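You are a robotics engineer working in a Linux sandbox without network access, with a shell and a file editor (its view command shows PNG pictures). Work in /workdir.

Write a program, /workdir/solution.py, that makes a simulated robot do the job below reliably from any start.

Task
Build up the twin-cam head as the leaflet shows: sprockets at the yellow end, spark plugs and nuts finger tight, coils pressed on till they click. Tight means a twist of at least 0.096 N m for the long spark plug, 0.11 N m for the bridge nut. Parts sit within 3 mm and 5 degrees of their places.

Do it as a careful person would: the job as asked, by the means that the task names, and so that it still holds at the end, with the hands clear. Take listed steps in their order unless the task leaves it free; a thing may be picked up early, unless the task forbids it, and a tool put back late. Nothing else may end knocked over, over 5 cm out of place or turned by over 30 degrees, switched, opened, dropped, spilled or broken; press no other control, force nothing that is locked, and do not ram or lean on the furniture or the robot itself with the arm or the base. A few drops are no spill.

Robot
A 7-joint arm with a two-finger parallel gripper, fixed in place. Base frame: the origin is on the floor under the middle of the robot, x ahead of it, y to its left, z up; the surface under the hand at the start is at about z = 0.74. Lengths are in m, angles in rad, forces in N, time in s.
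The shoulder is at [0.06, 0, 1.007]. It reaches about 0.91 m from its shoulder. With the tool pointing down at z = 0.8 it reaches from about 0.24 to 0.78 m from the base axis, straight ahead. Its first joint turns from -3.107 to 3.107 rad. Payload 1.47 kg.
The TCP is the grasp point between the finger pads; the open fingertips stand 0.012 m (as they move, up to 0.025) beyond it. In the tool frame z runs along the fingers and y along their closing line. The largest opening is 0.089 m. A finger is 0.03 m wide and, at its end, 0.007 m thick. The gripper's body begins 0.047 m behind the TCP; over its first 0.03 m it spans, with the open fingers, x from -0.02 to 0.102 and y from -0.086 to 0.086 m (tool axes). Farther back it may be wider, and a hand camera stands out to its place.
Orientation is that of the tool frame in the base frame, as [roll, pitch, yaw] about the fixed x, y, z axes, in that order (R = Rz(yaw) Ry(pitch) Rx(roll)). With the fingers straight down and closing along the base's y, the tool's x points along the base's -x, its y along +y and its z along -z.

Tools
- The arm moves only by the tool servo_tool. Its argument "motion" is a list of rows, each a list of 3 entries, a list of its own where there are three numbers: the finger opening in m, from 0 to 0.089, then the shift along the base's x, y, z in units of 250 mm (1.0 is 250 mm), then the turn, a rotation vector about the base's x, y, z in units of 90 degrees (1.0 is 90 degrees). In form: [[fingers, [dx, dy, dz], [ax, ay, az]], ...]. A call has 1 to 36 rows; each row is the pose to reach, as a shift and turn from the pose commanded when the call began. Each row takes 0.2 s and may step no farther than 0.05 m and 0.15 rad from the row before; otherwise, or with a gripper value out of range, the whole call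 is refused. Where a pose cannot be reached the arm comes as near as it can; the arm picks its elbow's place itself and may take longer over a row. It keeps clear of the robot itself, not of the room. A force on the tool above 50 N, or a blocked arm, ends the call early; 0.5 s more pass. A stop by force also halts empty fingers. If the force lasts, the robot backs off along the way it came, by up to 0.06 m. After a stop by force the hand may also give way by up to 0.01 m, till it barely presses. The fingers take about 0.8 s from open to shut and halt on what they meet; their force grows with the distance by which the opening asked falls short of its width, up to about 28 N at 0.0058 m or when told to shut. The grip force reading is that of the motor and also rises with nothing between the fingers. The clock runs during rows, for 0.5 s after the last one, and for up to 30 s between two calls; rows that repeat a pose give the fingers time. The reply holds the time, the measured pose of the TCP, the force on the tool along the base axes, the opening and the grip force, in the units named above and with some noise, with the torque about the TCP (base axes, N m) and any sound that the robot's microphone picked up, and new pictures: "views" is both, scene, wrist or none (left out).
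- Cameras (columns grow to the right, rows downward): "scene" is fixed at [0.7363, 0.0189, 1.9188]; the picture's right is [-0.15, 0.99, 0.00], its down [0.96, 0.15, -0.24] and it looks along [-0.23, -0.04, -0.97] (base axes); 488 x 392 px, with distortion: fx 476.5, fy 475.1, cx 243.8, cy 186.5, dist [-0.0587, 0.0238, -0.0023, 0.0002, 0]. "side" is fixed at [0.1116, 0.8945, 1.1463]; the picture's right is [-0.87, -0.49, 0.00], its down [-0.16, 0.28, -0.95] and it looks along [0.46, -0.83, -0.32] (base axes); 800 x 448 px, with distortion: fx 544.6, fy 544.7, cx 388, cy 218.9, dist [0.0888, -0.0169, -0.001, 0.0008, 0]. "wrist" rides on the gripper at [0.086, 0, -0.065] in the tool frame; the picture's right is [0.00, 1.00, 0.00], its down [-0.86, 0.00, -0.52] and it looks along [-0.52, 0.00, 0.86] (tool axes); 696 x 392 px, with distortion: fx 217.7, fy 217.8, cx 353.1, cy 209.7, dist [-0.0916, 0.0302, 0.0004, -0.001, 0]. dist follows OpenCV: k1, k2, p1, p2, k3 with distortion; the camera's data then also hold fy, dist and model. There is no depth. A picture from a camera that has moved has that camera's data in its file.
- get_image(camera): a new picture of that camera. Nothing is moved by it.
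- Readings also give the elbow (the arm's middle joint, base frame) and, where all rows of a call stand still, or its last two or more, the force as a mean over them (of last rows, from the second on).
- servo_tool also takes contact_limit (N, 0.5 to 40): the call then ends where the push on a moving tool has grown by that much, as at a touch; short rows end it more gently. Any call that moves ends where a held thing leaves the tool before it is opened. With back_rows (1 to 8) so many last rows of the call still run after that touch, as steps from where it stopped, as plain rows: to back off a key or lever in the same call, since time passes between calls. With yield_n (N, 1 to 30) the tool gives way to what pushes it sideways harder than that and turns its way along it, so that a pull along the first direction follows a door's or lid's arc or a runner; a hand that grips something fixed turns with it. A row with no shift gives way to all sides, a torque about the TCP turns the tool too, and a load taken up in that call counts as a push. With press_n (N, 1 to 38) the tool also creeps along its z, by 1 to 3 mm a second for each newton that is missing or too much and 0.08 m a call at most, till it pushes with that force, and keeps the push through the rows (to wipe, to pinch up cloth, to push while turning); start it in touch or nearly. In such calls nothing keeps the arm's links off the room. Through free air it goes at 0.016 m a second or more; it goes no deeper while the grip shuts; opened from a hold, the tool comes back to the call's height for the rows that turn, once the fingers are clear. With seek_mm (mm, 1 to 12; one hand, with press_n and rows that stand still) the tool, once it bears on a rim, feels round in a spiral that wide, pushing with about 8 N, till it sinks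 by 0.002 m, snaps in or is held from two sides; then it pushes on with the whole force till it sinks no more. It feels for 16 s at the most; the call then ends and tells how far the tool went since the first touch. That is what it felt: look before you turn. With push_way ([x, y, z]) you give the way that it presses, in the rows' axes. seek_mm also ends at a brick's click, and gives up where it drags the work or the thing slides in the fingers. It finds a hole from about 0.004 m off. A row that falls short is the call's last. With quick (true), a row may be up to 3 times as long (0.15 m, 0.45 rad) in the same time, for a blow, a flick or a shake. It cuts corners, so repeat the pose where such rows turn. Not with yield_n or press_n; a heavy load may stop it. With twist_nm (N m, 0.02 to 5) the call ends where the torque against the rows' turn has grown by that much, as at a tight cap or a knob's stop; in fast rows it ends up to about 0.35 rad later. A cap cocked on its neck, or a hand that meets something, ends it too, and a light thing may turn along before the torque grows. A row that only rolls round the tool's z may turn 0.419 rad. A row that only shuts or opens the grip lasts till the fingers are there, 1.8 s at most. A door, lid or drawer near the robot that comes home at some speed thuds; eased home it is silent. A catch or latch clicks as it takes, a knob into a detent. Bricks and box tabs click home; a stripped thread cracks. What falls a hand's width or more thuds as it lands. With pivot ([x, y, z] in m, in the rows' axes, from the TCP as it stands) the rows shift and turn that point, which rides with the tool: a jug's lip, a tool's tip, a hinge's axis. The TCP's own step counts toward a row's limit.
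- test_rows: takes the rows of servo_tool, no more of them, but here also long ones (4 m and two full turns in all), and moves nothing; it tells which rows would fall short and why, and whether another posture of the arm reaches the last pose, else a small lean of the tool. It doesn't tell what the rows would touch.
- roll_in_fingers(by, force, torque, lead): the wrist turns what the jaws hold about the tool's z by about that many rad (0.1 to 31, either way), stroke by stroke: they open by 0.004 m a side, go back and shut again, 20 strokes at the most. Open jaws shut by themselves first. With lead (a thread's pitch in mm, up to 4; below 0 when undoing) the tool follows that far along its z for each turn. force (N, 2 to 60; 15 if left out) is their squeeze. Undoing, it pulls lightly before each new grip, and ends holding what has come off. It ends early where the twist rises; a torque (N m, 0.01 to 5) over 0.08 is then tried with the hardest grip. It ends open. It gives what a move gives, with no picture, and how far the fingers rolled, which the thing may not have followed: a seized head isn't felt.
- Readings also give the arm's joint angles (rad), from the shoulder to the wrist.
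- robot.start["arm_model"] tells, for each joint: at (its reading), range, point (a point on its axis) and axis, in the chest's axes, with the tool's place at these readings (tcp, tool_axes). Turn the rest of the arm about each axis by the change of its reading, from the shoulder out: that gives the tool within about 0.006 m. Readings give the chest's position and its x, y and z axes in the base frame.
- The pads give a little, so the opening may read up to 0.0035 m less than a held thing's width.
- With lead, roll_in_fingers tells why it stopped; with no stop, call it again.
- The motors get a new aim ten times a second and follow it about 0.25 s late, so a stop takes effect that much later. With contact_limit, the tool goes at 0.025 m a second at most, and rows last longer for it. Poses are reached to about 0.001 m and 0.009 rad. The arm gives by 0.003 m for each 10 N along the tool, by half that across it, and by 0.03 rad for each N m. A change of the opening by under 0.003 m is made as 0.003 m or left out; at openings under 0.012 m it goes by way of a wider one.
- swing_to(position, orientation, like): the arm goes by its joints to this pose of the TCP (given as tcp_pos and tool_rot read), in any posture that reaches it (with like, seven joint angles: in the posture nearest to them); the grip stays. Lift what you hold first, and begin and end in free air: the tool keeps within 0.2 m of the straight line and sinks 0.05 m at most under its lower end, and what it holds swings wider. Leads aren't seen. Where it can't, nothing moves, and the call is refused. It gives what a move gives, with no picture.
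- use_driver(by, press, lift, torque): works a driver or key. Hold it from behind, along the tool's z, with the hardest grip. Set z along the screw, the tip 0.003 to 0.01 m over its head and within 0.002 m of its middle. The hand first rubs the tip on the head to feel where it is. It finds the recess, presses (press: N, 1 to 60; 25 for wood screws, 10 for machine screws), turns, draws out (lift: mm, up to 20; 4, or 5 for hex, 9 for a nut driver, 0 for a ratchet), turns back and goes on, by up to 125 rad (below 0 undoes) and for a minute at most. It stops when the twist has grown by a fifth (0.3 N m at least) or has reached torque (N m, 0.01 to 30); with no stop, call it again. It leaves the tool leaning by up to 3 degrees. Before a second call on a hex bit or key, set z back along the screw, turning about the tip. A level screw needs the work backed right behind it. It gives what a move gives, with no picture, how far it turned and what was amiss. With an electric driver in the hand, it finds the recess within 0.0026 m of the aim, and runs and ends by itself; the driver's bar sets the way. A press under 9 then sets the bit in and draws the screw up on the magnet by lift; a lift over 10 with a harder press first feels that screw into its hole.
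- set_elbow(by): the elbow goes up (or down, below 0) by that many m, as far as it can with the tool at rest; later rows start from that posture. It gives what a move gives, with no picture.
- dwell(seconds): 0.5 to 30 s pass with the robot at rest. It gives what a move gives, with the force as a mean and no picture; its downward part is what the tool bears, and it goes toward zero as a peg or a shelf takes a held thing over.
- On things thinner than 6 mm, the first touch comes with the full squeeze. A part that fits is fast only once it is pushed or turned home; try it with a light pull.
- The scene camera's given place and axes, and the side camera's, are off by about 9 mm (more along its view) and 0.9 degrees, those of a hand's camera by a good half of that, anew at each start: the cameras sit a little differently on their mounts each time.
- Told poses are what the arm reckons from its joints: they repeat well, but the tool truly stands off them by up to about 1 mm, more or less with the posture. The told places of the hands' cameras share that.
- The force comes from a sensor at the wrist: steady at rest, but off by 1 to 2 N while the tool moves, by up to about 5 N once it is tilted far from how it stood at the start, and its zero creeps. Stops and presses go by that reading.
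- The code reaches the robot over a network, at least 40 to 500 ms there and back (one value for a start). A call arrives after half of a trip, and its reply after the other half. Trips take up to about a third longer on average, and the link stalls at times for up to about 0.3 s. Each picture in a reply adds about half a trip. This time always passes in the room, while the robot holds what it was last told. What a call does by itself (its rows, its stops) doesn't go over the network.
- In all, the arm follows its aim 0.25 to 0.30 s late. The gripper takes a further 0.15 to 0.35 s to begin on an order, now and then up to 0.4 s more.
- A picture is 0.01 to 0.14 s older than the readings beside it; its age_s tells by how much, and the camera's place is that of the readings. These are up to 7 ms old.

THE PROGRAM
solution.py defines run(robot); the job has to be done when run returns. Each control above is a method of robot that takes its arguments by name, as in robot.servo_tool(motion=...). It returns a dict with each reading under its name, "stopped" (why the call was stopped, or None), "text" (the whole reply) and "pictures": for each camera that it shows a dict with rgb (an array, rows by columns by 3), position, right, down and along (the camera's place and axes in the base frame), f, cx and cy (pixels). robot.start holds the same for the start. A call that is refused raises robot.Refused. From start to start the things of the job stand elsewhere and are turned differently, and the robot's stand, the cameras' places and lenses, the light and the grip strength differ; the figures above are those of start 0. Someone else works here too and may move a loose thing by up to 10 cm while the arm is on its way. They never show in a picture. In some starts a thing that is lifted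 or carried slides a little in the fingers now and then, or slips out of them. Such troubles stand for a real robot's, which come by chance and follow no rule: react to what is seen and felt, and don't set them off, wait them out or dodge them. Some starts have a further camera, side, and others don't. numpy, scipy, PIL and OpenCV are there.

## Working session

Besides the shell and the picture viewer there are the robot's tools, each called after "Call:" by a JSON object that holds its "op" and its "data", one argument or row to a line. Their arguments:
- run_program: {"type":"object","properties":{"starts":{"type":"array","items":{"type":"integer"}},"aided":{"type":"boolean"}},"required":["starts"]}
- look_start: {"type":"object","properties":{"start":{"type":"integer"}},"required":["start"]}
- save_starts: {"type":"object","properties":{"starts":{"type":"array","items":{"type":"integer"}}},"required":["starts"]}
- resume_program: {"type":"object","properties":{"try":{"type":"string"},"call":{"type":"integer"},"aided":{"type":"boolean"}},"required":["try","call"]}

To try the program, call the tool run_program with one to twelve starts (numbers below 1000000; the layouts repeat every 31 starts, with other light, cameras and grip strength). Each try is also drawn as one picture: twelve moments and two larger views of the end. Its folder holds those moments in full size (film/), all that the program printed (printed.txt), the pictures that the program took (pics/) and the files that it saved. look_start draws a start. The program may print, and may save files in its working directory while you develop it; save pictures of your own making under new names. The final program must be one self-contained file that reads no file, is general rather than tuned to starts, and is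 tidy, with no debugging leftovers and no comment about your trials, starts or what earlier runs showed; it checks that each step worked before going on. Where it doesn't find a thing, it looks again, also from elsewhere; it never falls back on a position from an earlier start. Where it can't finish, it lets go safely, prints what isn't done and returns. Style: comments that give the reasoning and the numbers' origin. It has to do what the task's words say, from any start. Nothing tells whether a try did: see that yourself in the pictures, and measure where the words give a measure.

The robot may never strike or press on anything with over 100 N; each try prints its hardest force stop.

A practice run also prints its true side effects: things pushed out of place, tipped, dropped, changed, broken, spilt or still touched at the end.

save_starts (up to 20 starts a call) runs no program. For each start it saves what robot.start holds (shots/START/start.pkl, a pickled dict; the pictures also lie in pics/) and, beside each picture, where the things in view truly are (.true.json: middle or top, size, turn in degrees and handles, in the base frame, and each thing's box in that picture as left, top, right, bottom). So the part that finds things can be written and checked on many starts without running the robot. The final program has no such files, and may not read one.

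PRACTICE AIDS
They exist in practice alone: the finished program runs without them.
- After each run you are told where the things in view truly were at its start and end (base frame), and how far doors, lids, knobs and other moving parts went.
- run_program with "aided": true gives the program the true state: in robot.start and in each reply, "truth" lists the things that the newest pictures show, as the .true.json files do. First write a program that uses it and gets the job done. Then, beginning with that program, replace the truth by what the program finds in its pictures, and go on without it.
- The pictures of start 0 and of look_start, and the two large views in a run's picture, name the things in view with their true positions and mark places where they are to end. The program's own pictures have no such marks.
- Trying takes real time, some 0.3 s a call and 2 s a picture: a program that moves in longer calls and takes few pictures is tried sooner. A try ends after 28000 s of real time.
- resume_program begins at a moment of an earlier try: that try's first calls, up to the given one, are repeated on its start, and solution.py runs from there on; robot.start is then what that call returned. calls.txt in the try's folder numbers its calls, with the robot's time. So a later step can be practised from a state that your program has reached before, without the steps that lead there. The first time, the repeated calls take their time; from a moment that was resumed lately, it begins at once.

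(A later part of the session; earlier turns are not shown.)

View /workdir/v/a.png

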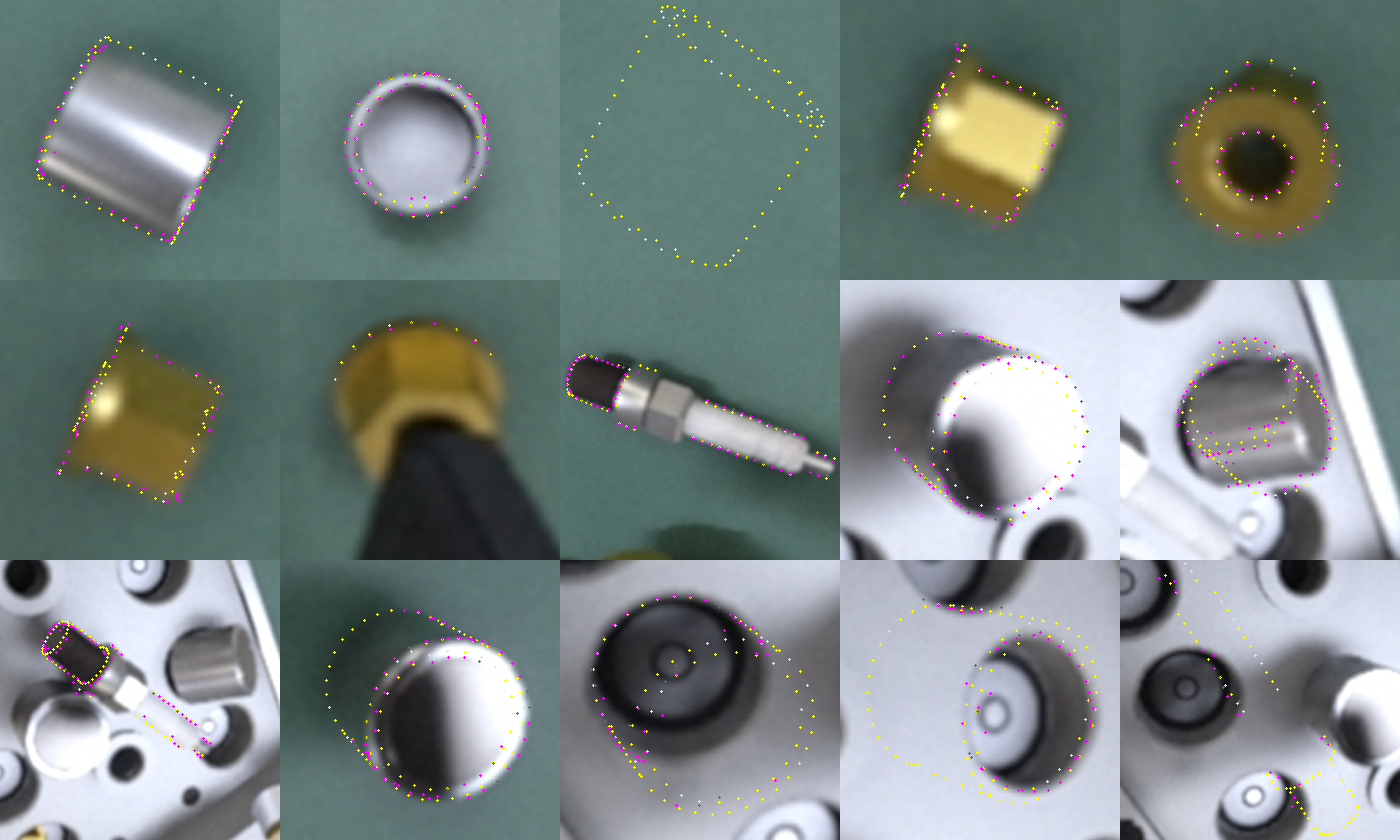

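```bash
cd /workdir && wc -l src/*.py && cat build.sh && cat src/a_geometry.py src/b_models.py
```

```text
  161 src/a_geometry.py
  277 src/b_models.py
  282 src/c_vision.py
  196 src/d_arm.py
  238 src/e_bench.py
  178 src/f_grips.py
  256 src/g_job.py
 1588 total
#!/bin/sh
cd /workdir && cat src/[a-z]_*.py > core.py
"""Builds up the twin-cam head in the leaflet's order: plugs, tappets, camshafts, bridges, nuts, coils.

All seeing is done with the wrist camera. Every thing has a small model: a colour pattern that finds it
in pictures laid flat onto the table, edges that fix its pose, and solids that the hand has to keep clear
of. Sizes were measured in close pictures and are written in mm; poses are 4 x 4 matrices in m.
"""
import heapq
from contextlib import suppress
from dataclasses import dataclass, field, replace
from functools import cached_property, lru_cache
from itertools import product

import cv2
import numpy as np
from scipy import fft, ndimage, sparse
from scipy.optimize import least_squares
from scipy.sparse.csgraph import dijkstra
from scipy.spatial.transform import Rotation

MM = 0.001
DEG = np.pi / 180
X, Y, Z = np.eye(3)
inv = np.linalg.inv
norm = np.linalg.norm


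class Trouble(Exception):
    """A step did not work out."""


class Short(Trouble):
    """The arm could not take a pose from the posture it was in."""


# ---------------------------------------------------------------- frames and solids

def pose(position=(0, 0, 0), rotation=(0, 0, 0)):
    T = np.eye(4)
    T[:3, :3] = Rotation.from_rotvec(rotation).as_matrix()
    T[:3, 3] = position
    return T


def shift(x=0.0, y=0.0, z=0.0):
    return pose((x * MM, y * MM, z * MM))


def raised(T, mm):
    return shift(z=mm) @ T


def turn(axis, angle):
    return pose(rotation=axis * angle)


def nudged(T, step):
    """T moved by six numbers in its own frame: a shift and a rotation vector."""
    return T @ pose(step[:3], step[3:])


def apply(T, points):
    return points @ T[:3, :3].T + T[:3, 3]


def spin(A, B):
    """The rotation vector, in base axes, that takes A's orientation to B's."""
    return Rotation.from_matrix(B[:3, :3] @ A[:3, :3].T).as_rotvec()


def between(A, B, share):
    T = pose(rotation=spin(A, B) * share) @ A
    T[:3, 3] = A[:3, 3] + share * (B[:3, 3] - A[:3, 3])
    return T


def heading(T):
    return np.arctan2(T[1, 0], T[0, 0])


def apart(A, B):
    return norm(A[:3, 3] - B[:3, 3])


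def wrapped(angle):
    return (angle + np.pi) % (2 * np.pi) - np.pi


def unit(v):
    return v / (norm(v, axis=-1, keepdims=True) + 1e-12)


# A solid is (pose, half sizes, whether it is a cylinder about its own z).

def box(x, y, z):
    spans = np.sort(np.array([x, y, z], float)) * MM
    return pose(spans.mean(1)), (spans[:, 1] - spans[:, 0]) / 2, False


def post(radius, z, x=0, y=0):
    return shift(x, y, np.mean(z)), np.array([radius, radius, abs(z[1] - z[0]) / 2]) * MM, True


def shaft(radius, x):
    return placed(turn(Y, np.pi / 2), [post(radius, x)])[0]


def placed(T, solids):
    return [(T @ S, half, is_round) for S, half, is_round in solids]


def distance(points, solids, horizon=0.03):
    """Signed distance from each point to the nearest solid, exact up to the horizon."""
    nearest = np.full(len(points), horizon)
    low, high = points.min(0) - horizon, points.max(0) + horizon
    for S, half, is_round in solids:
        extent = np.abs(S[:3, :3]) @ half
        if np.any(S[:3, 3] + extent < low) or np.any(S[:3, 3] - extent > high):
            continue
        q = np.abs((points - S[:3, 3]) @ S[:3, :3])
        d = np.c_[np.hypot(q[:, 0], q[:, 1]), q[:, 2]] - half[1:] if is_round else q - half
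        nearest = np.minimum(nearest, norm(np.maximum(d, 0), axis=1) + np.minimum(d.max(1), 0))
    return nearest


def skin(solids, step):
    """Points all over the solids' faces, about a step apart."""
    points = []
    for S, half, is_round in solids:
        grid = np.stack(np.meshgrid(*[np.linspace(-1, 1, int(2 * h / step) + 2) for h in half]), -1).reshape(-1, 3)
        grid = grid[np.abs(grid).max(1) > 0.999]
        if is_round:
            grid[:, :2] = unit(grid[:, :2]) * np.abs(grid[:, :2]).max(1, keepdims=True)
        points.append(apply(S, grid * half))
    return np.vstack(points)


# ---------------------------------------------------------------- the hand

TIP = 25.0                 # mm from the TCP to the fingertips at openings up to 30 mm
OPEN = 0.089
DOWN = turn(X, np.pi)      # fingers down, camera toward the base's +x


def tip_length(gap):
    """The fingers ride on 55 mm links, so their tips draw back from 25 to 12 mm as they open."""
    return np.sqrt(55 ** 2 - (gap / MM / 2 - 9) ** 2) - 30


@lru_cache(maxsize=None)
def hand_points(gap_mm):
    """Points on the fingers, linkage and body, and on the bulk behind them, in the tool frame."""
    tip, inner = tip_length(gap_mm * MM), gap_mm / 2
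    fingers, links = [], []
    for s in (-1, 1):
        fingers += [box((-15, 15), (s * inner, s * (inner + 8)), (tip - 4, tip)),
                    box((-15, 15), (s * inner, s * (inner + 11.5)), (tip - 42, tip - 5))]
        links += [box((-15, 15), (s * (inner + 2), s * (inner + 24)), (tip - 56, tip - 38)),
                  box((-15, 15), (s * (inner + 5), s * (inner + 48)), (tip - 75, tip - 52))]
    palm = [box((-20, 37), (-52, 52), (-90, -47))]
    bulk = [box((60, 105), (-48, 48), (-90, -47)), box((-58, 105), (-62, 62), (-150, -90)), post(58, (-300, -150))]
    return np.vstack([skin(fingers, 0.004), skin(links + palm, 0.007)]), skin(bulk, 0.014)


# ---------------------------------------------------------------- models of the things

COLOURS = ("light", "blue", "yellow", "rosy", "green", "wood", "brass", "red", "grey", "dark")


def edge(points, tangents, normals, colour, rising, radius=0.0):
    """Rows of point, tangent, normal, limb radius, colour and whether that rises (1) or falls (-1) along the normal.

    With 0, any change of that colour or of brightness will do."""
    rows = np.zeros((len(points), 12))
    rows[:, :3], rows[:, 3:6], rows[:, 6:9] = points * MM, tangents, normals
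    rows[:, 9:] = radius * MM, COLOURS.index(colour), rising
    return rows


def ring(centre, radius, colour, rising, count=24, flare=0):
    """A level circle; flare tips its normals up or down, for the rim of an end face that may be seen from the side."""
    t = np.arange(count) * 2 * np.pi / count
    out = np.c_[np.cos(t), np.sin(t), 0 * t]
    return edge(centre + radius * out, np.cross(Z, out), out + flare * Z, colour, rising)


def hoop(centre, axis, radius, toward, colour, rising, angles):
    """Points round a cylinder, where one material follows another along its axis."""
    t = np.array(angles)[:, None] * DEG
    out = np.cos(t) * toward + np.sin(t) * np.cross(axis, toward)
    return edge(centre + radius * out, np.cross(axis, out), axis, colour, rising)


def line(a, b, normal, colour, rising, count):
    return edge(np.linspace(a, b, count), unit(np.subtract(b, a)), normal, colour, rising)


def rectangle(x, y, z, colour, rising, count):
    """The four sides of a level face, short of its corners."""
    return np.vstack([line((x[0] + 2, at, z), (x[1] - 2, at, z), out, colour, rising, count) for at, out in zip(y, (-Y, Y))]
                     + [line((at, y[0] + 2, z), (at, y[1] - 2, z), out, colour, rising, count) for at, out in zip(x, (-X, X))])


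def limbs(a, b, radius, colour, rising, count):
    """The two outlines of a cylinder; where they lie on it depends on the view."""
    return np.vstack([edge(np.linspace(a, b, count), unit(np.subtract(b, a)), 0, colour, rising, r)
                      for r in (radius, -radius)])


def patch(x, y):
    axes = [np.linspace(*span, int(abs(span[1] - span[0]) / 1.5) + 2) for span in (x, y)]
    return np.stack(np.meshgrid(*axes), -1).reshape(-1, 2) * MM


def disc(outer, inner=0, x=0, y=0):
    points = patch((-outer, outer), (-outer, outer))
    r = norm(points, axis=1) / MM
    return points[(r >= inner) & (r <= outer)] + (x * MM, y * MM)


def border(x, y, start=3, width=6):
    """A band round a rectangle."""
    points = patch(np.add(x, (-start - width, start + width)), np.add(y, (-start - width, start + width)))
    outside = np.abs(points / MM - (np.mean(x), np.mean(y))) - (np.ptp(x) / 2, np.ptp(y) / 2)
    return points[outside.max(1) >= start]


@dataclass(eq=False)
class Kind:
    """How a part looks while it lies one way up, or, with stances, after a fall.

    pattern: (colour, mm over its support, weight, patches) as seen from above; a good match scores near 1.
    rest, stance: the origin's height over the support, and the orientation at yaw 0.
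    turns: yaws (degrees) that look different from each other.
    loose: how far the pose may be from a match, as x, y, z (mm) and roll, pitch, yaw (degrees) in level axes.
    stances: the orientations in which it can come to rest."""
    name: str
    solids: list
    pattern: list
    rest: float = 0
    stance: np.ndarray = field(default_factory=pose)
    turns: int = 360
    edges: np.ndarray = None
    loose: tuple = (5, 5, 0.4, 0, 0, 0)
    least: float = 0.45
    count: int = 1
    part: "Kind" = None
    stances: tuple = ()

    def __post_init__(self):
        self.part = self.part or self

    @cached_property
    def hull(self):
        return skin(self.solids, 0.006)


ON_ITS_SIDE, UPSIDE_DOWN = turn(Y, np.pi / 2), turn(X, np.pi)


def both(*values):
    return [s * v for v in values for s in (-1, 1)]


# The head's frame lies in the middle of its deck: x toward the yellow end, y toward the exhaust side.
DECK = 80
BORES = list(product(both(22, 58), both(45)))
WELLS = [(x, 0) for x in both(40)]
STUDS = list(product(both(92), both(68.5)))
DRAINS = list(product(both(73.5), both(19)))
HEAD = Kind(
    "head", rest=DECK, turns=180, loose=(5, 5, 0.4, 0, 0, 3), least=0.5,
    solids=[box((-103, 103), (-83, 83), (-DECK, 0))] + placed(shift(z=-40), [shaft(17, (-124, -100))])
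    + [box((s * 83, s * 101), (-80, 80), (0, 27)) for s in (-1, 1)]
    + [box((-101, 101), (s * 73, s * 81), (0, 3)) for s in (-1, 1)]
    + [post(4, (27, 60), *at) for at in STUDS] + [post(14, (0, 4), *at) for at in WELLS],
    pattern=[("grey", DECK, 0.6, [patch((-98, 98), (-76, 76))]),
             ("grey", DECK, -0.3, [border((-103, 103), (-83, 83), 8)]),
             ("light", DECK, 0.8, [disc(20, 16, *at) for at in BORES] + [disc(13, 9, *at) for at in WELLS]),
             ("light", DECK, -0.8, [disc(13.5, 9, *at) for at in BORES] + [disc(6, 0, *at) for at in WELLS] * 4)],
    edges=np.vstack([ring((*at, 0), 14.4, "light", 1) for at in BORES]
                    + [ring((*at, 0), 4.5, "light", 1, 12) for at in DRAINS]
                    + [ring((*at, 4), 7.15, "light", 1, 16) for at in WELLS]))

TAPPET = Kind(
    "tappet", rest=13, turns=0, count=8, solids=[post(14, (-13, 13))],
    pattern=[("grey", 26, 1.1, [disc(12)]), ("grey", 26, -1.6, [disc(22, 17)])],
    edges=np.vstack([ring((0, 0, 13), 13.9, "grey", -1, 32), ring((0, 0, 13), 11.7, "light", 1, 32)]))

NUT = Kind(
    "nut", rest=6, turns=0, count=4, least=0.3, solids=[post(9, (-6, -5)), post(7.2, (-5, 6))],
    pattern=[("brass", 6, 1.2, [disc(7)]), ("brass", 6, -2.0, [disc(19, 13)])],
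    edges=np.vstack([ring((0, 0, 6), 4, "yellow", 1), ring((0, 0, -5.2), 9, "yellow", -1)]))

PLUG = Kind(
    "spark plug", rest=48, turns=0, count=2, least=0.3, loose=(5, 5, 0.4, 0.7, 0.7, 0),
    solids=[post(7, (-41, -24)), post(9.4, (-24, -3)), post(5.5, (-3, 33)), post(3, (33, 41))],
    pattern=[(colour, h, weight, [points]) for h in (50, 62, 74) for colour, weight, points in
             (("grey", 0.3, disc(4)), ("grey", -0.35, disc(18, 12)), ("blue", 0.15, disc(4)), ("blue", -0.15, disc(18, 12)))],
    edges=np.vstack([limbs((0, 0, 1), (0, 0, 31), 5.5, "blue", -1, 16), limbs((0, 0, 35), (0, 0, 40), 3, "blue", 0, 4),
                     ring((0, 0, 41), 3, "blue", 0, 12)]))

BRIDGE = Kind(
    "bridge", rest=11, turns=180, count=2, loose=(5, 5, 0.4, 0, 0, 3),
    solids=[box((-80, 80), (-9, 9), (-11, 11)), box((-50, 50), (-3, 3), (11, 14))],
    pattern=[("grey", 22, 0.9, [patch((-78, 78), (-6, 6))]), ("grey", 22, -0.8, [patch((-80, 80), (s * 14, s * 19)) for s in (-1, 1)]),
             ("grey", 22, -0.2, [patch((s * 84, s * 90), (-7, 7)) for s in (-1, 1)]),
             ("light", 22, 0.25, [patch((s * 52, s * 61), (-5, 5)) for s in (-1, 1)]),
             ("light", 22, -0.25, [disc(3, 0, x) for x in both(68.5)])],
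    edges=np.vstack([ring((x, 0, 11), 4.5, "light", 1) for x in both(68.5)]
                    + [line((-76, 9 * s, 11), (76, 9 * s, 11), s * Y, "grey", -1, 20) for s in (-1, 1)]
                    + [line((80 * s, -6, 11), (80 * s, 6, 11), s * X, "grey", -1, 5) for s in (-1, 1)]))

# A camshaft's frame lies between the middle lobes, x toward the sprocket, the lobes' noses level.
LOBES = both(22, 58)
NECKS = [(-78, -67), (-49, -31), (-13, 13), (31, 49), (67, 76)]


def camshaft(name, has_phaser):
    solids = [shaft(9.2, (-105, 112)), shaft(12, (-105, -80)), shaft(16, (78, 106)), shaft(35.5, (112, 118)),
              shaft(27, (118, 135)) if has_phaser else shaft(6, (118, 124)), shaft(6, (118, 141 if has_phaser else 124))]
    solids += [shaft(15, (x - 7, x + 7)) for x in LOBES]
    solids += [box((x - 7, x + 7), (0, 22 * np.sign(x)), (-9, 9)) for x in LOBES]
    pattern = [("grey", 42, 0.55, [patch((-100, 105), (-6, 6))]), ("grey", 38, -0.5, [patch((-100, 75), (s * 24, s * 29)) for s in (-1, 1)]),
               ("light", 50, 0.45, [patch((x - 5, x + 5), (-7, 7)) for x in LOBES + both(92)]),
               ("light", 46, -0.45, [patch((a + 2, b - 2), (-6, 6)) for a, b in NECKS]),
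               ("dark", 42, 0.3, [patch((112, 118), (-30, 30))]),
               ("brass", 50, 0.15 if has_phaser else -0.3, [patch((122, 134), (-20, 20))])]
    edges = [limbs((a, 0, 0), (b, 0, 0), 9.2, "light", 1, (b - a) // 3) for a, b in NECKS]
    edges += [hoop((x + 6.8 * s, 0, 0), s * X, 14.8, Z, "light", -1, range(-24, 25, 12)) for x in LOBES for s in (-1, 1)]
    return Kind(name, solids, pattern, rest=36, edges=np.vstack(edges), loose=(5, 5, 10, 0, 6, 3))


INLET, EXHAUST = camshaft("inlet camshaft", True), camshaft("exhaust camshaft", False)

# A coil's frame lies at its middle, z toward its head, x toward the connector.
ROUND = range(0, 360, 15)
COIL = Kind(
    "coil", rest=16, count=2, loose=(6, 6, 8, 0, 10, 3), stance=ON_ITS_SIDE @ turn(Z, np.pi),
    solids=[post(10.75, (-47, -2)), post(11.2, (-2, 25)), box((-16, 16), (-13, 13), (26, 46)),
            box((-13, 13), (-16, 16), (26, 46)), box((16, 27), (-8, 8), (29, 43))],
    pattern=[("red", 16, 0.75, [patch((-44, -5), (-7, 7))]), ("red", 16, -0.6, [border((-47, -2), (-11, 11))]),
             ("grey", 18, 0.3, [patch((1, 44), (-8, 8))]), ("wood", 18, -0.2, [patch((1, 44), (-8, 8))])],
    edges=np.vstack([limbs((0, 0, -45), (0, 0, -5), 10.75, "rosy", -1, 16), limbs((0, 0, 1), (0, 0, 22), 11.2, "light", 1, 7),
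                     hoop((0, 0, -2), Z, 11, X, "rosy", -1, ROUND), hoop((0, 0, -47), -Z, 10.5, X, "rosy", -1, ROUND)]))
STANDING_COIL = replace(
    COIL, rest=59, stance=pose(), turns=0, loose=(5, 5, 5, 2, 2, 0), least=0.5,
    edges=np.vstack([COIL.edges, rectangle((-12, 12), (-12, 12), 47, "light", 0, 8), rectangle((16, 27), (-8, 8), 43, "light", 0, 5)]),
    pattern=[("grey", 104, 0.5, [disc(13)]), ("grey", 104, -0.4, [disc(36, 29)]), ("red", 24, 1.0, [disc(9)]),
             ("red", 24, -1.0, [disc(40, 30)])])

LYING_PLUG = replace(
    PLUG, rest=8, stance=ON_ITS_SIDE, turns=360, least=0.45,
    pattern=[("grey", 10, 0.8, [patch((-38, 34), (-3.5, 3.5))]), ("grey", 10, -0.8, [patch((-40, 40), (s * 13, s * 18)) for s in (-1, 1)]),
             ("light", 10, 0.3, [patch((0, 28), (-3, 3))]), ("light", 10, -0.3, [patch((-39, -26), (-4, 4))])])
LOOKS = {INLET: [INLET], EXHAUST: [EXHAUST], BRIDGE: [BRIDGE], COIL: [COIL, STANDING_COIL], PLUG: [PLUG, LYING_PLUG],
         TAPPET: [TAPPET], NUT: [NUT]}


def fallen(part, stances, yaws, edges):
    """After a fall a thing may lie any way up and on any background, so all its edges count."""
    return replace(part, edges=np.vstack(edges), loose=(6, 6, 6, 10 * (part is not COIL), 10, 10),
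                   stances=tuple(turn(Z, yaw * DEG) @ stance for stance in stances
                                 for yaw in (yaws if abs(stance[2, 2]) < 0.5 or part.turns else (0,))))


FACES = [turn(X, k * np.pi / 2) for k in range(4)]
FALLEN = {kind.part: kind for kind in [
    fallen(TAPPET, [pose(), ON_ITS_SIDE], range(0, 180, 30),
           [ring((0, 0, 13 * s), 13.9, "grey", 0, 32, s) for s in (-1, 1)] + [ring((0, 0, 13 * s), 11.9, "light", 1) for s in (-1, 1)]
           + [limbs((0, 0, -11), (0, 0, 11), 14, "grey", 0, 10)]),
    fallen(NUT, [pose(), UPSIDE_DOWN, ON_ITS_SIDE], range(0, 360, 30),
           [ring((0, 0, 6 * s), 4, "yellow", 1, 16) for s in (-1, 1)] + [limbs((0, 0, -3), (0, 0, 5), 6.9, "yellow", -1, 6),
            ring((0, 0, -5.5), 8.8, "yellow", -1, flare=-1), ring((0, 0, 6), 6.9, "yellow", -1, 16, 1)]),
    fallen(PLUG, [ON_ITS_SIDE], (0, 180),
           [limbs((0, 0, 0), (0, 0, 30), 5.5, "grey", 0, 12), limbs((0, 0, -39), (0, 0, -26), 7, "light", 1, 8),
            limbs((0, 0, -23), (0, 0, -18), 9.4, "grey", 0, 3), limbs((0, 0, 35), (0, 0, 40), 3, "grey", 0, 3),
            hoop((0, 0, -41), -Z, 6.5, X, "light", 1, ROUND), hoop((0, 0, -24), Z, 7.5, X, "light", 1, ROUND)]),
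    fallen(BRIDGE, FACES[:3], (0, 180),
           [ring((x, 0, z), 4.5, "light", 1) for x in both(68.5) for z in both(11)]
           + [line((-76, y, 11), (76, y, 11), (0, y, 11), "grey", 0, 20) for y in both(9)]
           + [line((a, y, -11), (b, y, -11), (0, y, -11), "grey", 0, (b - a) // 6) for y in both(9) for a, b in ((-78, -59), (-31, 31), (59, 78))]
           + [line((x, -6, -11), (x, 6, -11), X, "grey", 0, 4) for x in both(33, 57, 80)]
           + [line((x, -6, 11), (x, 6, 11), X, "grey", 0, 4) for x in both(80)]
           + [line((x, y, -8), (x, y, 8), X, "grey", 0, 4) for x in both(80) for y in both(9)]
           + [line((-48, y, 14), (48, y, 14), Y, "light", 0, 12) for y in both(3)]),
    fallen(COIL, [COIL.stance], (0, 180), [COIL.edges])]
    + [fallen(cam, [turn(X, roll * DEG) for roll in range(0, 360, 45)], (0, 180), [cam.edges]) for cam in (INLET, EXHAUST)]}

# What merely stands in the way.
TRAY = Kind("tray", [box((-121, 121), (-61, 61), (0, 16))], turns=180,
            pattern=[("wood", 14, 1, [patch((-118, 118), (-58, 58))]), ("wood", 14, -0.8, [border((-120, 120), (-60, 60))])])
CRADLE = Kind("cradle", [box((-105, 105), (-85, 85), (0, 10))] + [box((s * 83, s * 102), (-72, 72), (0, 43)) for s in (-1, 1)],
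              turns=180, least=0.35,
              pattern=[("green", 10, -1, [patch((-102, 102), (-82, 82))]), ("wood", 10, -0.8, [border((-105, 105), (-85, 85))]),
                       ("wood", 10, 0.6, [patch((-102, 102), (-82, 82))]),
                       ("wood", 43, 0.4, [patch((s * 85, s * 100), (-68, 68)) for s in (-1, 1)])])
RACK = Kind("rack", [box((-126, 0), (-29, 29), (0, 24)), box((0, 126), (-29, 29), (0, 12))] + [post(5, (12, 42), x) for x in (31, 95)],
            pattern=[("wood", 24, 0.5, [patch((-124, -2), (-26, 26))]), ("wood", 12, 0.5, [patch((2, 124), (-26, 26))]),
                     ("wood", 18, -0.8, [border((-126, 126), (-29, 29), 5)]),
                     ("grey", 50, 0.1, [disc(5, 0, x) for x in (-96, -36)])])
# An A3 sheet on a stand that leans back by 25 degrees; its frame lies in the middle of its lower edge, x behind it.
LEAFLET = Kind("leaflet", placed(turn(Y, 25 * DEG), [box((-3, 6), (-213, 213), (0, 305))]) + [box((0, 190), (-213, 213), (0, 8))],
               pattern=[("grey", h, weight / 3, [patch(np.add(x, 0.466 * h), y) for y in ys]) for h in (10, 60, 120)
                        for weight, x, ys in ((1, (2, 8), [(-205, 205)]), (-0.6, (0, 8), [(-235, -215), (215, 235)]))]
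               + [("grey", 4, -0.6, [patch((-14, -4), (-205, 205))])])


@dataclass(eq=False)
class Thing:
    kind: Kind
    pose: np.ndarray

    @property
    def part(self):
        return self.kind.part

    @property
    def solids(self):
        return placed(self.pose, self.kind.solids)

    @property
    def axis(self):
        return self.pose[:3, 0 if self.part in (INLET, EXHAUST, BRIDGE) else 2]

    @property
    def stands(self):
        return abs(self.axis[2]) > 0.75

    @property
    def level(self):
        """Its frame, turned so that z points about up and, where it lies, x along it."""
        if self.part is BRIDGE:
            return max((self.pose @ R for R in FACES + [ON_ITS_SIDE, inv(ON_ITS_SIDE)]), key=lambda T: T[2, 2])
        if self.stands:
            return self.pose @ turn(X, np.pi * (self.axis[2] < 0))
        T, side = self.pose.copy(), unit(np.cross(Z, self.axis))
        T[:3, :3] = np.c_[self.axis, side, np.cross(self.axis, side)]
        return T
```

```bash
cd /workdir && cat src/c_vision.py
```

```text
# ---------------------------------------------------------------- pictures

def ramp(value, low, high):
    return np.clip((value - low) / (high - low), 0, 1)


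class View:
    """A wrist picture, split into colour maps, with the pose of the tool that took it."""

    def __init__(self, picture, tool, gap, eye):
        self.tool, self.gap, self.eye = tool, gap, eye
        self.rgb = picture["rgb"]
        self.size = np.array(self.rgb.shape[1::-1])
        self.told = pose(picture["position"])
        self.told[:3, :3] = Rotation.from_matrix(np.transpose([picture[k] for k in ("right", "down", "along")])).as_matrix()
        self.focal = np.array([picture["f"], picture.get("fy", picture["f"])])
        self.centre = np.array([picture["cx"], picture["cy"]])
        self.dist = picture.get("dist", [0] * 5)
        self.maps = eye.colour_maps(self.rgb)

    @property
    def camera(self):
        return nudged(self.told, self.eye.error)

    def project(self, points, camera=None):
        camera = self.camera if camera is None else camera
        q = (points - camera[:3, 3]) @ camera[:3, :3]
        depth = np.maximum(q[..., 2], 1e-3)
        x, y = np.clip(q[..., 0] / depth, -4, 4), np.clip(q[..., 1] / depth, -4, 4)
        k1, k2, p1, p2, k3 = self.dist
        r2 = x * x + y * y
        gain = 1 + r2 * (k1 + r2 * (k2 + r2 * k3))
        bent = [x * gain + 2 * p1 * x * y + p2 * (r2 + 2 * x * x), y * gain + p1 * (r2 + 2 * y * y) + 2 * p2 * x * y]
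        return np.stack(bent, -1) * self.focal + self.centre

    def colour(self, name, uv, how=cv2.INTER_LINEAR):
        return sample(self.maps[COLOURS.index(name)].astype(np.float32), uv, how)

    def unhidden(self, carried=None):
        """1 where neither the hand nor what it carries is in the way."""
        points = hand_points(round(self.gap / MM))[0]
        points = apply(self.tool, points if carried is None else np.vstack([points, carried]))
        depth = apply(inv(self.camera), points)[:, 2]
        radii = self.focal[0] * self.eye.doubt / np.maximum(depth, 0.02)
        mask = np.zeros(self.size[::-1], np.uint8)
        mask[3:-3, 3:-3] = 1
        for (u, v), radius in zip(self.project(points)[depth > 0.02], radii[depth > 0.02]):
            cv2.circle(mask, (int(u), int(v)), int(radius), 0, -1)
        return mask


def sample(image, uv, how=cv2.INTER_LINEAR):
    uv = np.asarray(uv, np.float32)
    return cv2.remap(image, uv[..., 0], uv[..., 1], how)


class Eye:
    """What is learnt about the wrist camera: how it sits on its mount, and its colour cast."""

    def __init__(self):
        self.error = np.zeros(6)
        self.doubt = 0.012          # m by which the fingers' outline is widened; smaller once calibrated
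        self.mat = np.array([84.0, 110.0, 105.0])

    def colour_maps(self, rgb):
        """Materials are told apart by log ratios to the green mat's colour, which cancels exposure and cast."""
        sharp = rgb.astype(np.float32) + 5
        soft = cv2.GaussianBlur(sharp, (0, 0), 0.7)
        r, g, b = np.moveaxis(soft[::3, ::3], -1, 0)
        on_mat = (r < 0.86 * g) & (b > 0.8 * g) & (b < 1.08 * g) & (g > 50)
        if on_mat.mean() > 0.05:
            self.mat = np.median(soft[::3, ::3][on_mat], axis=0)
        r, g, b = np.moveaxis(np.log(soft / self.mat.astype(np.float32)), -1, 0)
        redness, yellowness = r - g - 0.25, g - b + 0.085      # both are 0 on bare metal
        green, warm = ramp(-redness, 0.04, 0.2), ramp(yellowness, 0.08, 0.2)
        red, brass = ramp(redness - 0.4 * yellowness, 0.18, 0.5), ramp(yellowness, 0.38, 0.6)
        grey = (1 - green) * (1 - warm) * (1 - red)
        ruddy, light, blue = np.moveaxis(sharp / (2 * self.mat).astype(np.float32), -1, 0)
        wood, dark = warm * (1 - green) * (1 - brass) * (1 - red), ramp(-g, 0.2, 0.7) * (1 - green)
        maps = [light, blue, 0.8 * ruddy - blue, ruddy - 1.5 * light, green * (1 - brass), wood, brass * (1 - red), red, grey, dark]
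        return np.stack(maps).astype(np.float16)


class Plan:
    """Pictures laid flat onto level planes and averaged: only what lies at a plane's height stays sharp."""
    CELL = 0.002

    def __init__(self, views, table, low, high):
        self.views, self.table, self.low = views, table, np.array(low, float)
        self.shape = tuple(fft.next_fast_len(int(n), True) for n in (np.array(high) - low) / self.CELL)
        self.grid = self.low + np.moveaxis(np.indices(self.shape), 0, -1) * self.CELL
        self.masks = [view.unhidden() for view in views]
        self.layers = {}

    def cells(self, points):
        cells = np.rint((points[..., :2] - self.low) / self.CELL).astype(int)
        return tuple(np.moveaxis(np.clip(cells, 0, np.array(self.shape) - 1), -1, 0))

    def layer(self, colour, height):
        if (colour, height) not in self.layers:
            coarse = self.grid[::4, ::4]
            points = np.dstack([coarse, np.full(coarse.shape[:2], self.table + height * MM)])
            cells = np.moveaxis(np.indices(self.shape)[::-1], 0, -1) / 4
            total, weights = np.zeros(self.shape, np.float32), np.full(self.shape, 1e-4, np.float32)
            for view, mask in zip(self.views, self.masks):
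                rays = view.camera[:3, 3] - points
                # Steep views count most: in them tall things hide least.
                steep = np.maximum(rays[..., 2] / norm(rays, axis=-1), 0) ** 6
                fine = sample(np.dstack([view.project(points), steep]).astype(np.float32), cells)
                weight = fine[..., 2] * sample(mask, fine[..., :2], cv2.INTER_NEAREST)
                total += weight * view.colour(colour, fine[..., :2])
                weights += weight
            self.layers[colour, height] = total / weights
        return self.layers[colour, height]

    def score(self, kind, places, lift):
        """The pattern's score at places given as rows of x, y, yaw."""
        total = 0
        for colour, height, weight, patches in kind.pattern:
            points = np.vstack(patches)
            points = points[::1 + len(points) // 500] @ (1, 1j)
            at = (places[:, :1] + 1j * places[:, 1:2] + np.exp(1j * places[:, 2:]) * points - self.low @ (1, 1j)) / self.CELL
            total = total + weight * sample(self.layer(colour, height + lift), np.dstack([at.imag, at.real])).mean(1)
        return total

    def match(self, kind, allowed=True, lift=0, most=None):
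        """The best separate matches of a kind's pattern, as (score, pose)."""
        step = 8 * DEG
        best, best_yaw = np.full(self.shape, -9.0), np.zeros(self.shape)
        spectra = {(c, h): fft.rfft2(self.layer(c, h + lift)) for c, h, _, _ in kind.pattern}
        for yaw in np.arange(0, max(kind.turns, 1) * DEG, step):
            kernels = {key: np.zeros(self.shape, np.float32) for key in spectra}
            for colour, height, weight, patches in kind.pattern:
                at = -np.exp(1j * yaw) * (np.vstack(patches) @ (1, 1j)) / self.CELL
                cells = tuple(np.rint(v).astype(int) % n for v, n in zip((at.real, at.imag), self.shape))
                np.add.at(kernels[colour, height], cells, weight / len(at))
            score = fft.irfft2(sum(spectra[key] * fft.rfft2(kernels[key]) for key in spectra), self.shape)
            best_yaw[score > best] = yaw
            best = np.maximum(best, score)
        best = np.where(allowed, best, -9)
        found = []
        for _ in range(most or kind.count + 3):
            cell = np.unravel_index(best.argmax(), self.shape)
            if best[cell] < 0.6 * kind.least:
                break
            place = np.r_[self.grid[cell], best_yaw[cell]]
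            for scale in (1, 0.5, 0.25):
                places = place + scale * np.array(list(product(*[range(-2, 3)] * 3))) * (
                    self.CELL, self.CELL, step / 4 if kind.turns else 0)
                scores = self.score(kind, places, lift)
                place = places[scores.argmax()]
            T = pose((*place[:2], self.table + (kind.rest + lift) * MM), Z * place[2]) @ kind.stance
            best[self.under(placed(T, kind.solids), 0.006)] = -9
            best[norm(self.grid - self.grid[cell], axis=-1) < 0.012] = -9
            if scores.max() >= kind.least:
                found.append((scores.max(), T))
        return sorted(found, key=lambda match: -match[0])

    def under(self, solids, margin):
        """The cells beneath the solids."""
        covered = np.zeros(self.shape, np.uint8)
        for solid in solids:
            cells = (skin([solid], np.max(solid[1]) / 2)[:, :2] - self.low) / self.CELL
            cv2.fillConvexPoly(covered, cv2.convexHull(np.rint(cells[:, ::-1]).astype(np.int32)), 1)
        return cv2.distanceTransform(1 - covered, cv2.DIST_L2, 3) <= margin / self.CELL


def outline(kind, T, viewpoint):
    """The kind's edge points in its own frame, with limbs where they lie as seen from the viewpoint."""
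    points, tangents, normals, radius = np.split(kind.edges[:, :10].copy(), (3, 6, 9), axis=1)
    to_camera = apply(inv(T), viewpoint) - points
    to_camera -= tangents * np.sum(to_camera * tangents, 1, keepdims=True)
    sine = np.abs(radius) / norm(to_camera, axis=1, keepdims=True)
    side = np.sign(radius) * np.cross(tangents, unit(to_camera))
    rim = side * np.sqrt(1 - np.minimum(sine, 1) ** 2) + unit(to_camera) * sine
    return points + np.abs(radius) * rim, tangents, np.where(radius != 0, rim, normals)


def in_sight(view, mask, points, solids):
    """Which points are in the picture, with neither the mask nor a solid before them."""
    rays = points[:, None] + unit(view.camera[:3, 3] - points)[:, None] * np.r_[2:10:2, 10:90:5][:, None] * MM
    free = distance(rays.reshape(-1, 3), solids, 0.001).reshape(len(points), -1).min(1) > -0.0006
    return free & (sample(mask, view.project(points)[None], cv2.INTER_NEAREST)[0] > 0)


def find_edges(view, mask, kind, T, solids, reach):
    """Looks across each visible model edge, up to reach pixels, for the picture's edge.

    Returns the model points that found one, where they found it, the direction looked along, and how many looked."""
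    own, tangents, normals = outline(kind, T, view.camera[:3, 3])
    points = apply(T, own)
    uv = view.project(points)
    across = unit(view.project(apply(T, own + 1e-4 * tangents)) - uv)[:, ::-1] * (1, -1)
    lean = np.sum(across * (view.project(apply(T, own + 1e-4 * normals)) - uv), 1)
    across *= np.sign(lean)[:, None]
    seen = in_sight(view, mask, points, solids)
    offsets = np.arange(-reach - 1, reach + 1.01, 0.25)
    scans = uv[:, None] + offsets[:, None] * across[:, None]
    colours, rising = kind.edges[:, 10].astype(int), kind.edges[:, 11:]
    profiles = np.zeros((len(COLOURS), *scans.shape[:2]))
    for colour in {0, *colours}:
        profiles[colour] = view.colour(COLOURS[colour], scans, cv2.INTER_CUBIC)
    slopes = profiles[..., 6:] - profiles[..., :-6]
    slope = slopes[colours, np.arange(len(own))]
    # Noise passes twice as easily for an edge of either sign, so that has to be stronger.
    slope = np.where(rising == 0, np.maximum(np.abs(slope), np.abs(slopes[0])) - 0.02, slope * rising)
    left, middle, right, offsets = slope[:, :-2], slope[:, 1:-1], slope[:, 2:], offsets[4:-4]
    strength = np.where((middle >= left) & (middle >= right), middle, 0)
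    best = np.arange(len(own)), np.argmax(strength * np.exp(-(offsets / reach) ** 2), 1)
    offset = offsets[best[1]] + 0.125 * (left - right)[best] / ((left + right - 2 * middle)[best] - 1e-9)
    found = seen & (strength[best] > 0.03)
    return own[found], (uv + offset[:, None] * across)[found], across[found], seen.sum()


def softened(misses, scale):
    """Misses beyond the scale belong to some other edge, and count for less and less (Cauchy's loss)."""
    return np.sign(misses) * scale * np.sqrt(np.log1p((misses / scale) ** 2))


def fit(kind, T, views, loose=None, axes=None, obstacles=(), carried=None, start=6.0, calibrate=False):
    """Moves T, within what is loose, till the model's edges lie on the pictures' edges.

    Returns the pose and the share of the visible edge that matches to a pixel. loose counts along T's own axes
    or the given ones; start is how far (mm) the edges may be off at first. With calibrate, the camera's place
    on its mount is fitted too."""
    axes = T if axes is None else axes
    spread = np.array(kind.loose if loose is None else loose) * np.repeat([MM, DEG], 3)
    spread = np.r_[spread, np.repeat([0.008, 0.02], 3) * calibrate]
    free, eye = spread > 0, views[0].eye
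    first_error, masks = eye.error.copy(), [view.unhidden(carried) for view in views]

    def unpack(x):
        step = np.zeros(12)
        step[free] = x * spread[free]
        return nudged(axes, step[:6]) @ inv(axes) @ T, first_error + step[6:]

    def misses(x):
        moved, error = unpack(x)
        return np.concatenate([np.sum((view.project(apply(moved, own), nudged(view.told, error)) - uv) * across, 1)
                               for view, (own, uv, across, _) in zip(views, finds)])

    x = np.zeros(free.sum())
    for share in (1, 0.6, 0.35, 0.2, 0):
        now, eye.error = unpack(x)
        solids = placed(now, kind.solids) + list(obstacles)
        reaches = [np.clip(share * start * MM * view.focal[0] / apart(view.camera, now), 1.5, 14) for view in views]
        finds = [find_edges(view, mask, kind, now, solids, reach) for view, mask, reach in zip(views, masks, reaches)]
        x = least_squares(lambda x: np.r_[softened(misses(x), max(reaches) / 3), x], x, ftol=1e-4, xtol=1e-4).x
    now, eye.error = unpack(x)
    return now, np.sum(np.abs(misses(x)) < 1) / max(sum(find[3] for find in finds), 12)


def turned_to_connector(T, views):
    """A coil's pose, turned about its axis so that the grey connector and the black sides of its head match best."""
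    connector = skin([box((19, 27), (-8, 8), (31, 43))], 0.004)
    side = skin([box((16, 16), (-10, 10), (31, 43))], 0.004)
    sides = np.vstack([apply(turn(Z, k * np.pi / 2), side) for k in (1, 2, 3)])
    masks = [view.unhidden() for view in views]

    def score(T):
        total = 0
        for view, mask in zip(views, masks):
            for points, solids, sign in ((connector, COIL.solids[:-1], -1), (sides, COIL.solids, 1)):
                points = apply(T, points)
                uv = view.project(points)[None]
                black = ramp(-view.colour("light", uv), -0.42, -0.27)
                fits = view.colour("grey", uv) * (1 - black) if sign < 0 else black
                total += np.mean((fits - 0.5) * in_sight(view, mask, points, placed(T, solids)))
        return total

    return max((T @ turn(Z, angle * DEG) for angle in range(0, 360, 10)), key=score)


def shim_is_up(T, views):
    """A tappet's flat shim is evenly lit from some side, while its hollow always shows a bright floor and a dark wall.

    Between the darkest and the brightest twentieth there is a fifth at most on a shim, and two fifths in a hollow."""
    face = apply(T, np.c_[disc(9.5), np.full(len(disc(9.5)), 13 * MM * np.sign(T[2, 2]))])
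    levels = [np.percentile(view.colour("light", view.project(face)[None]), (5, 95)) for view in views]
    return min((high - low) / (high + 0.1) for low, high in levels) < 0.33
```

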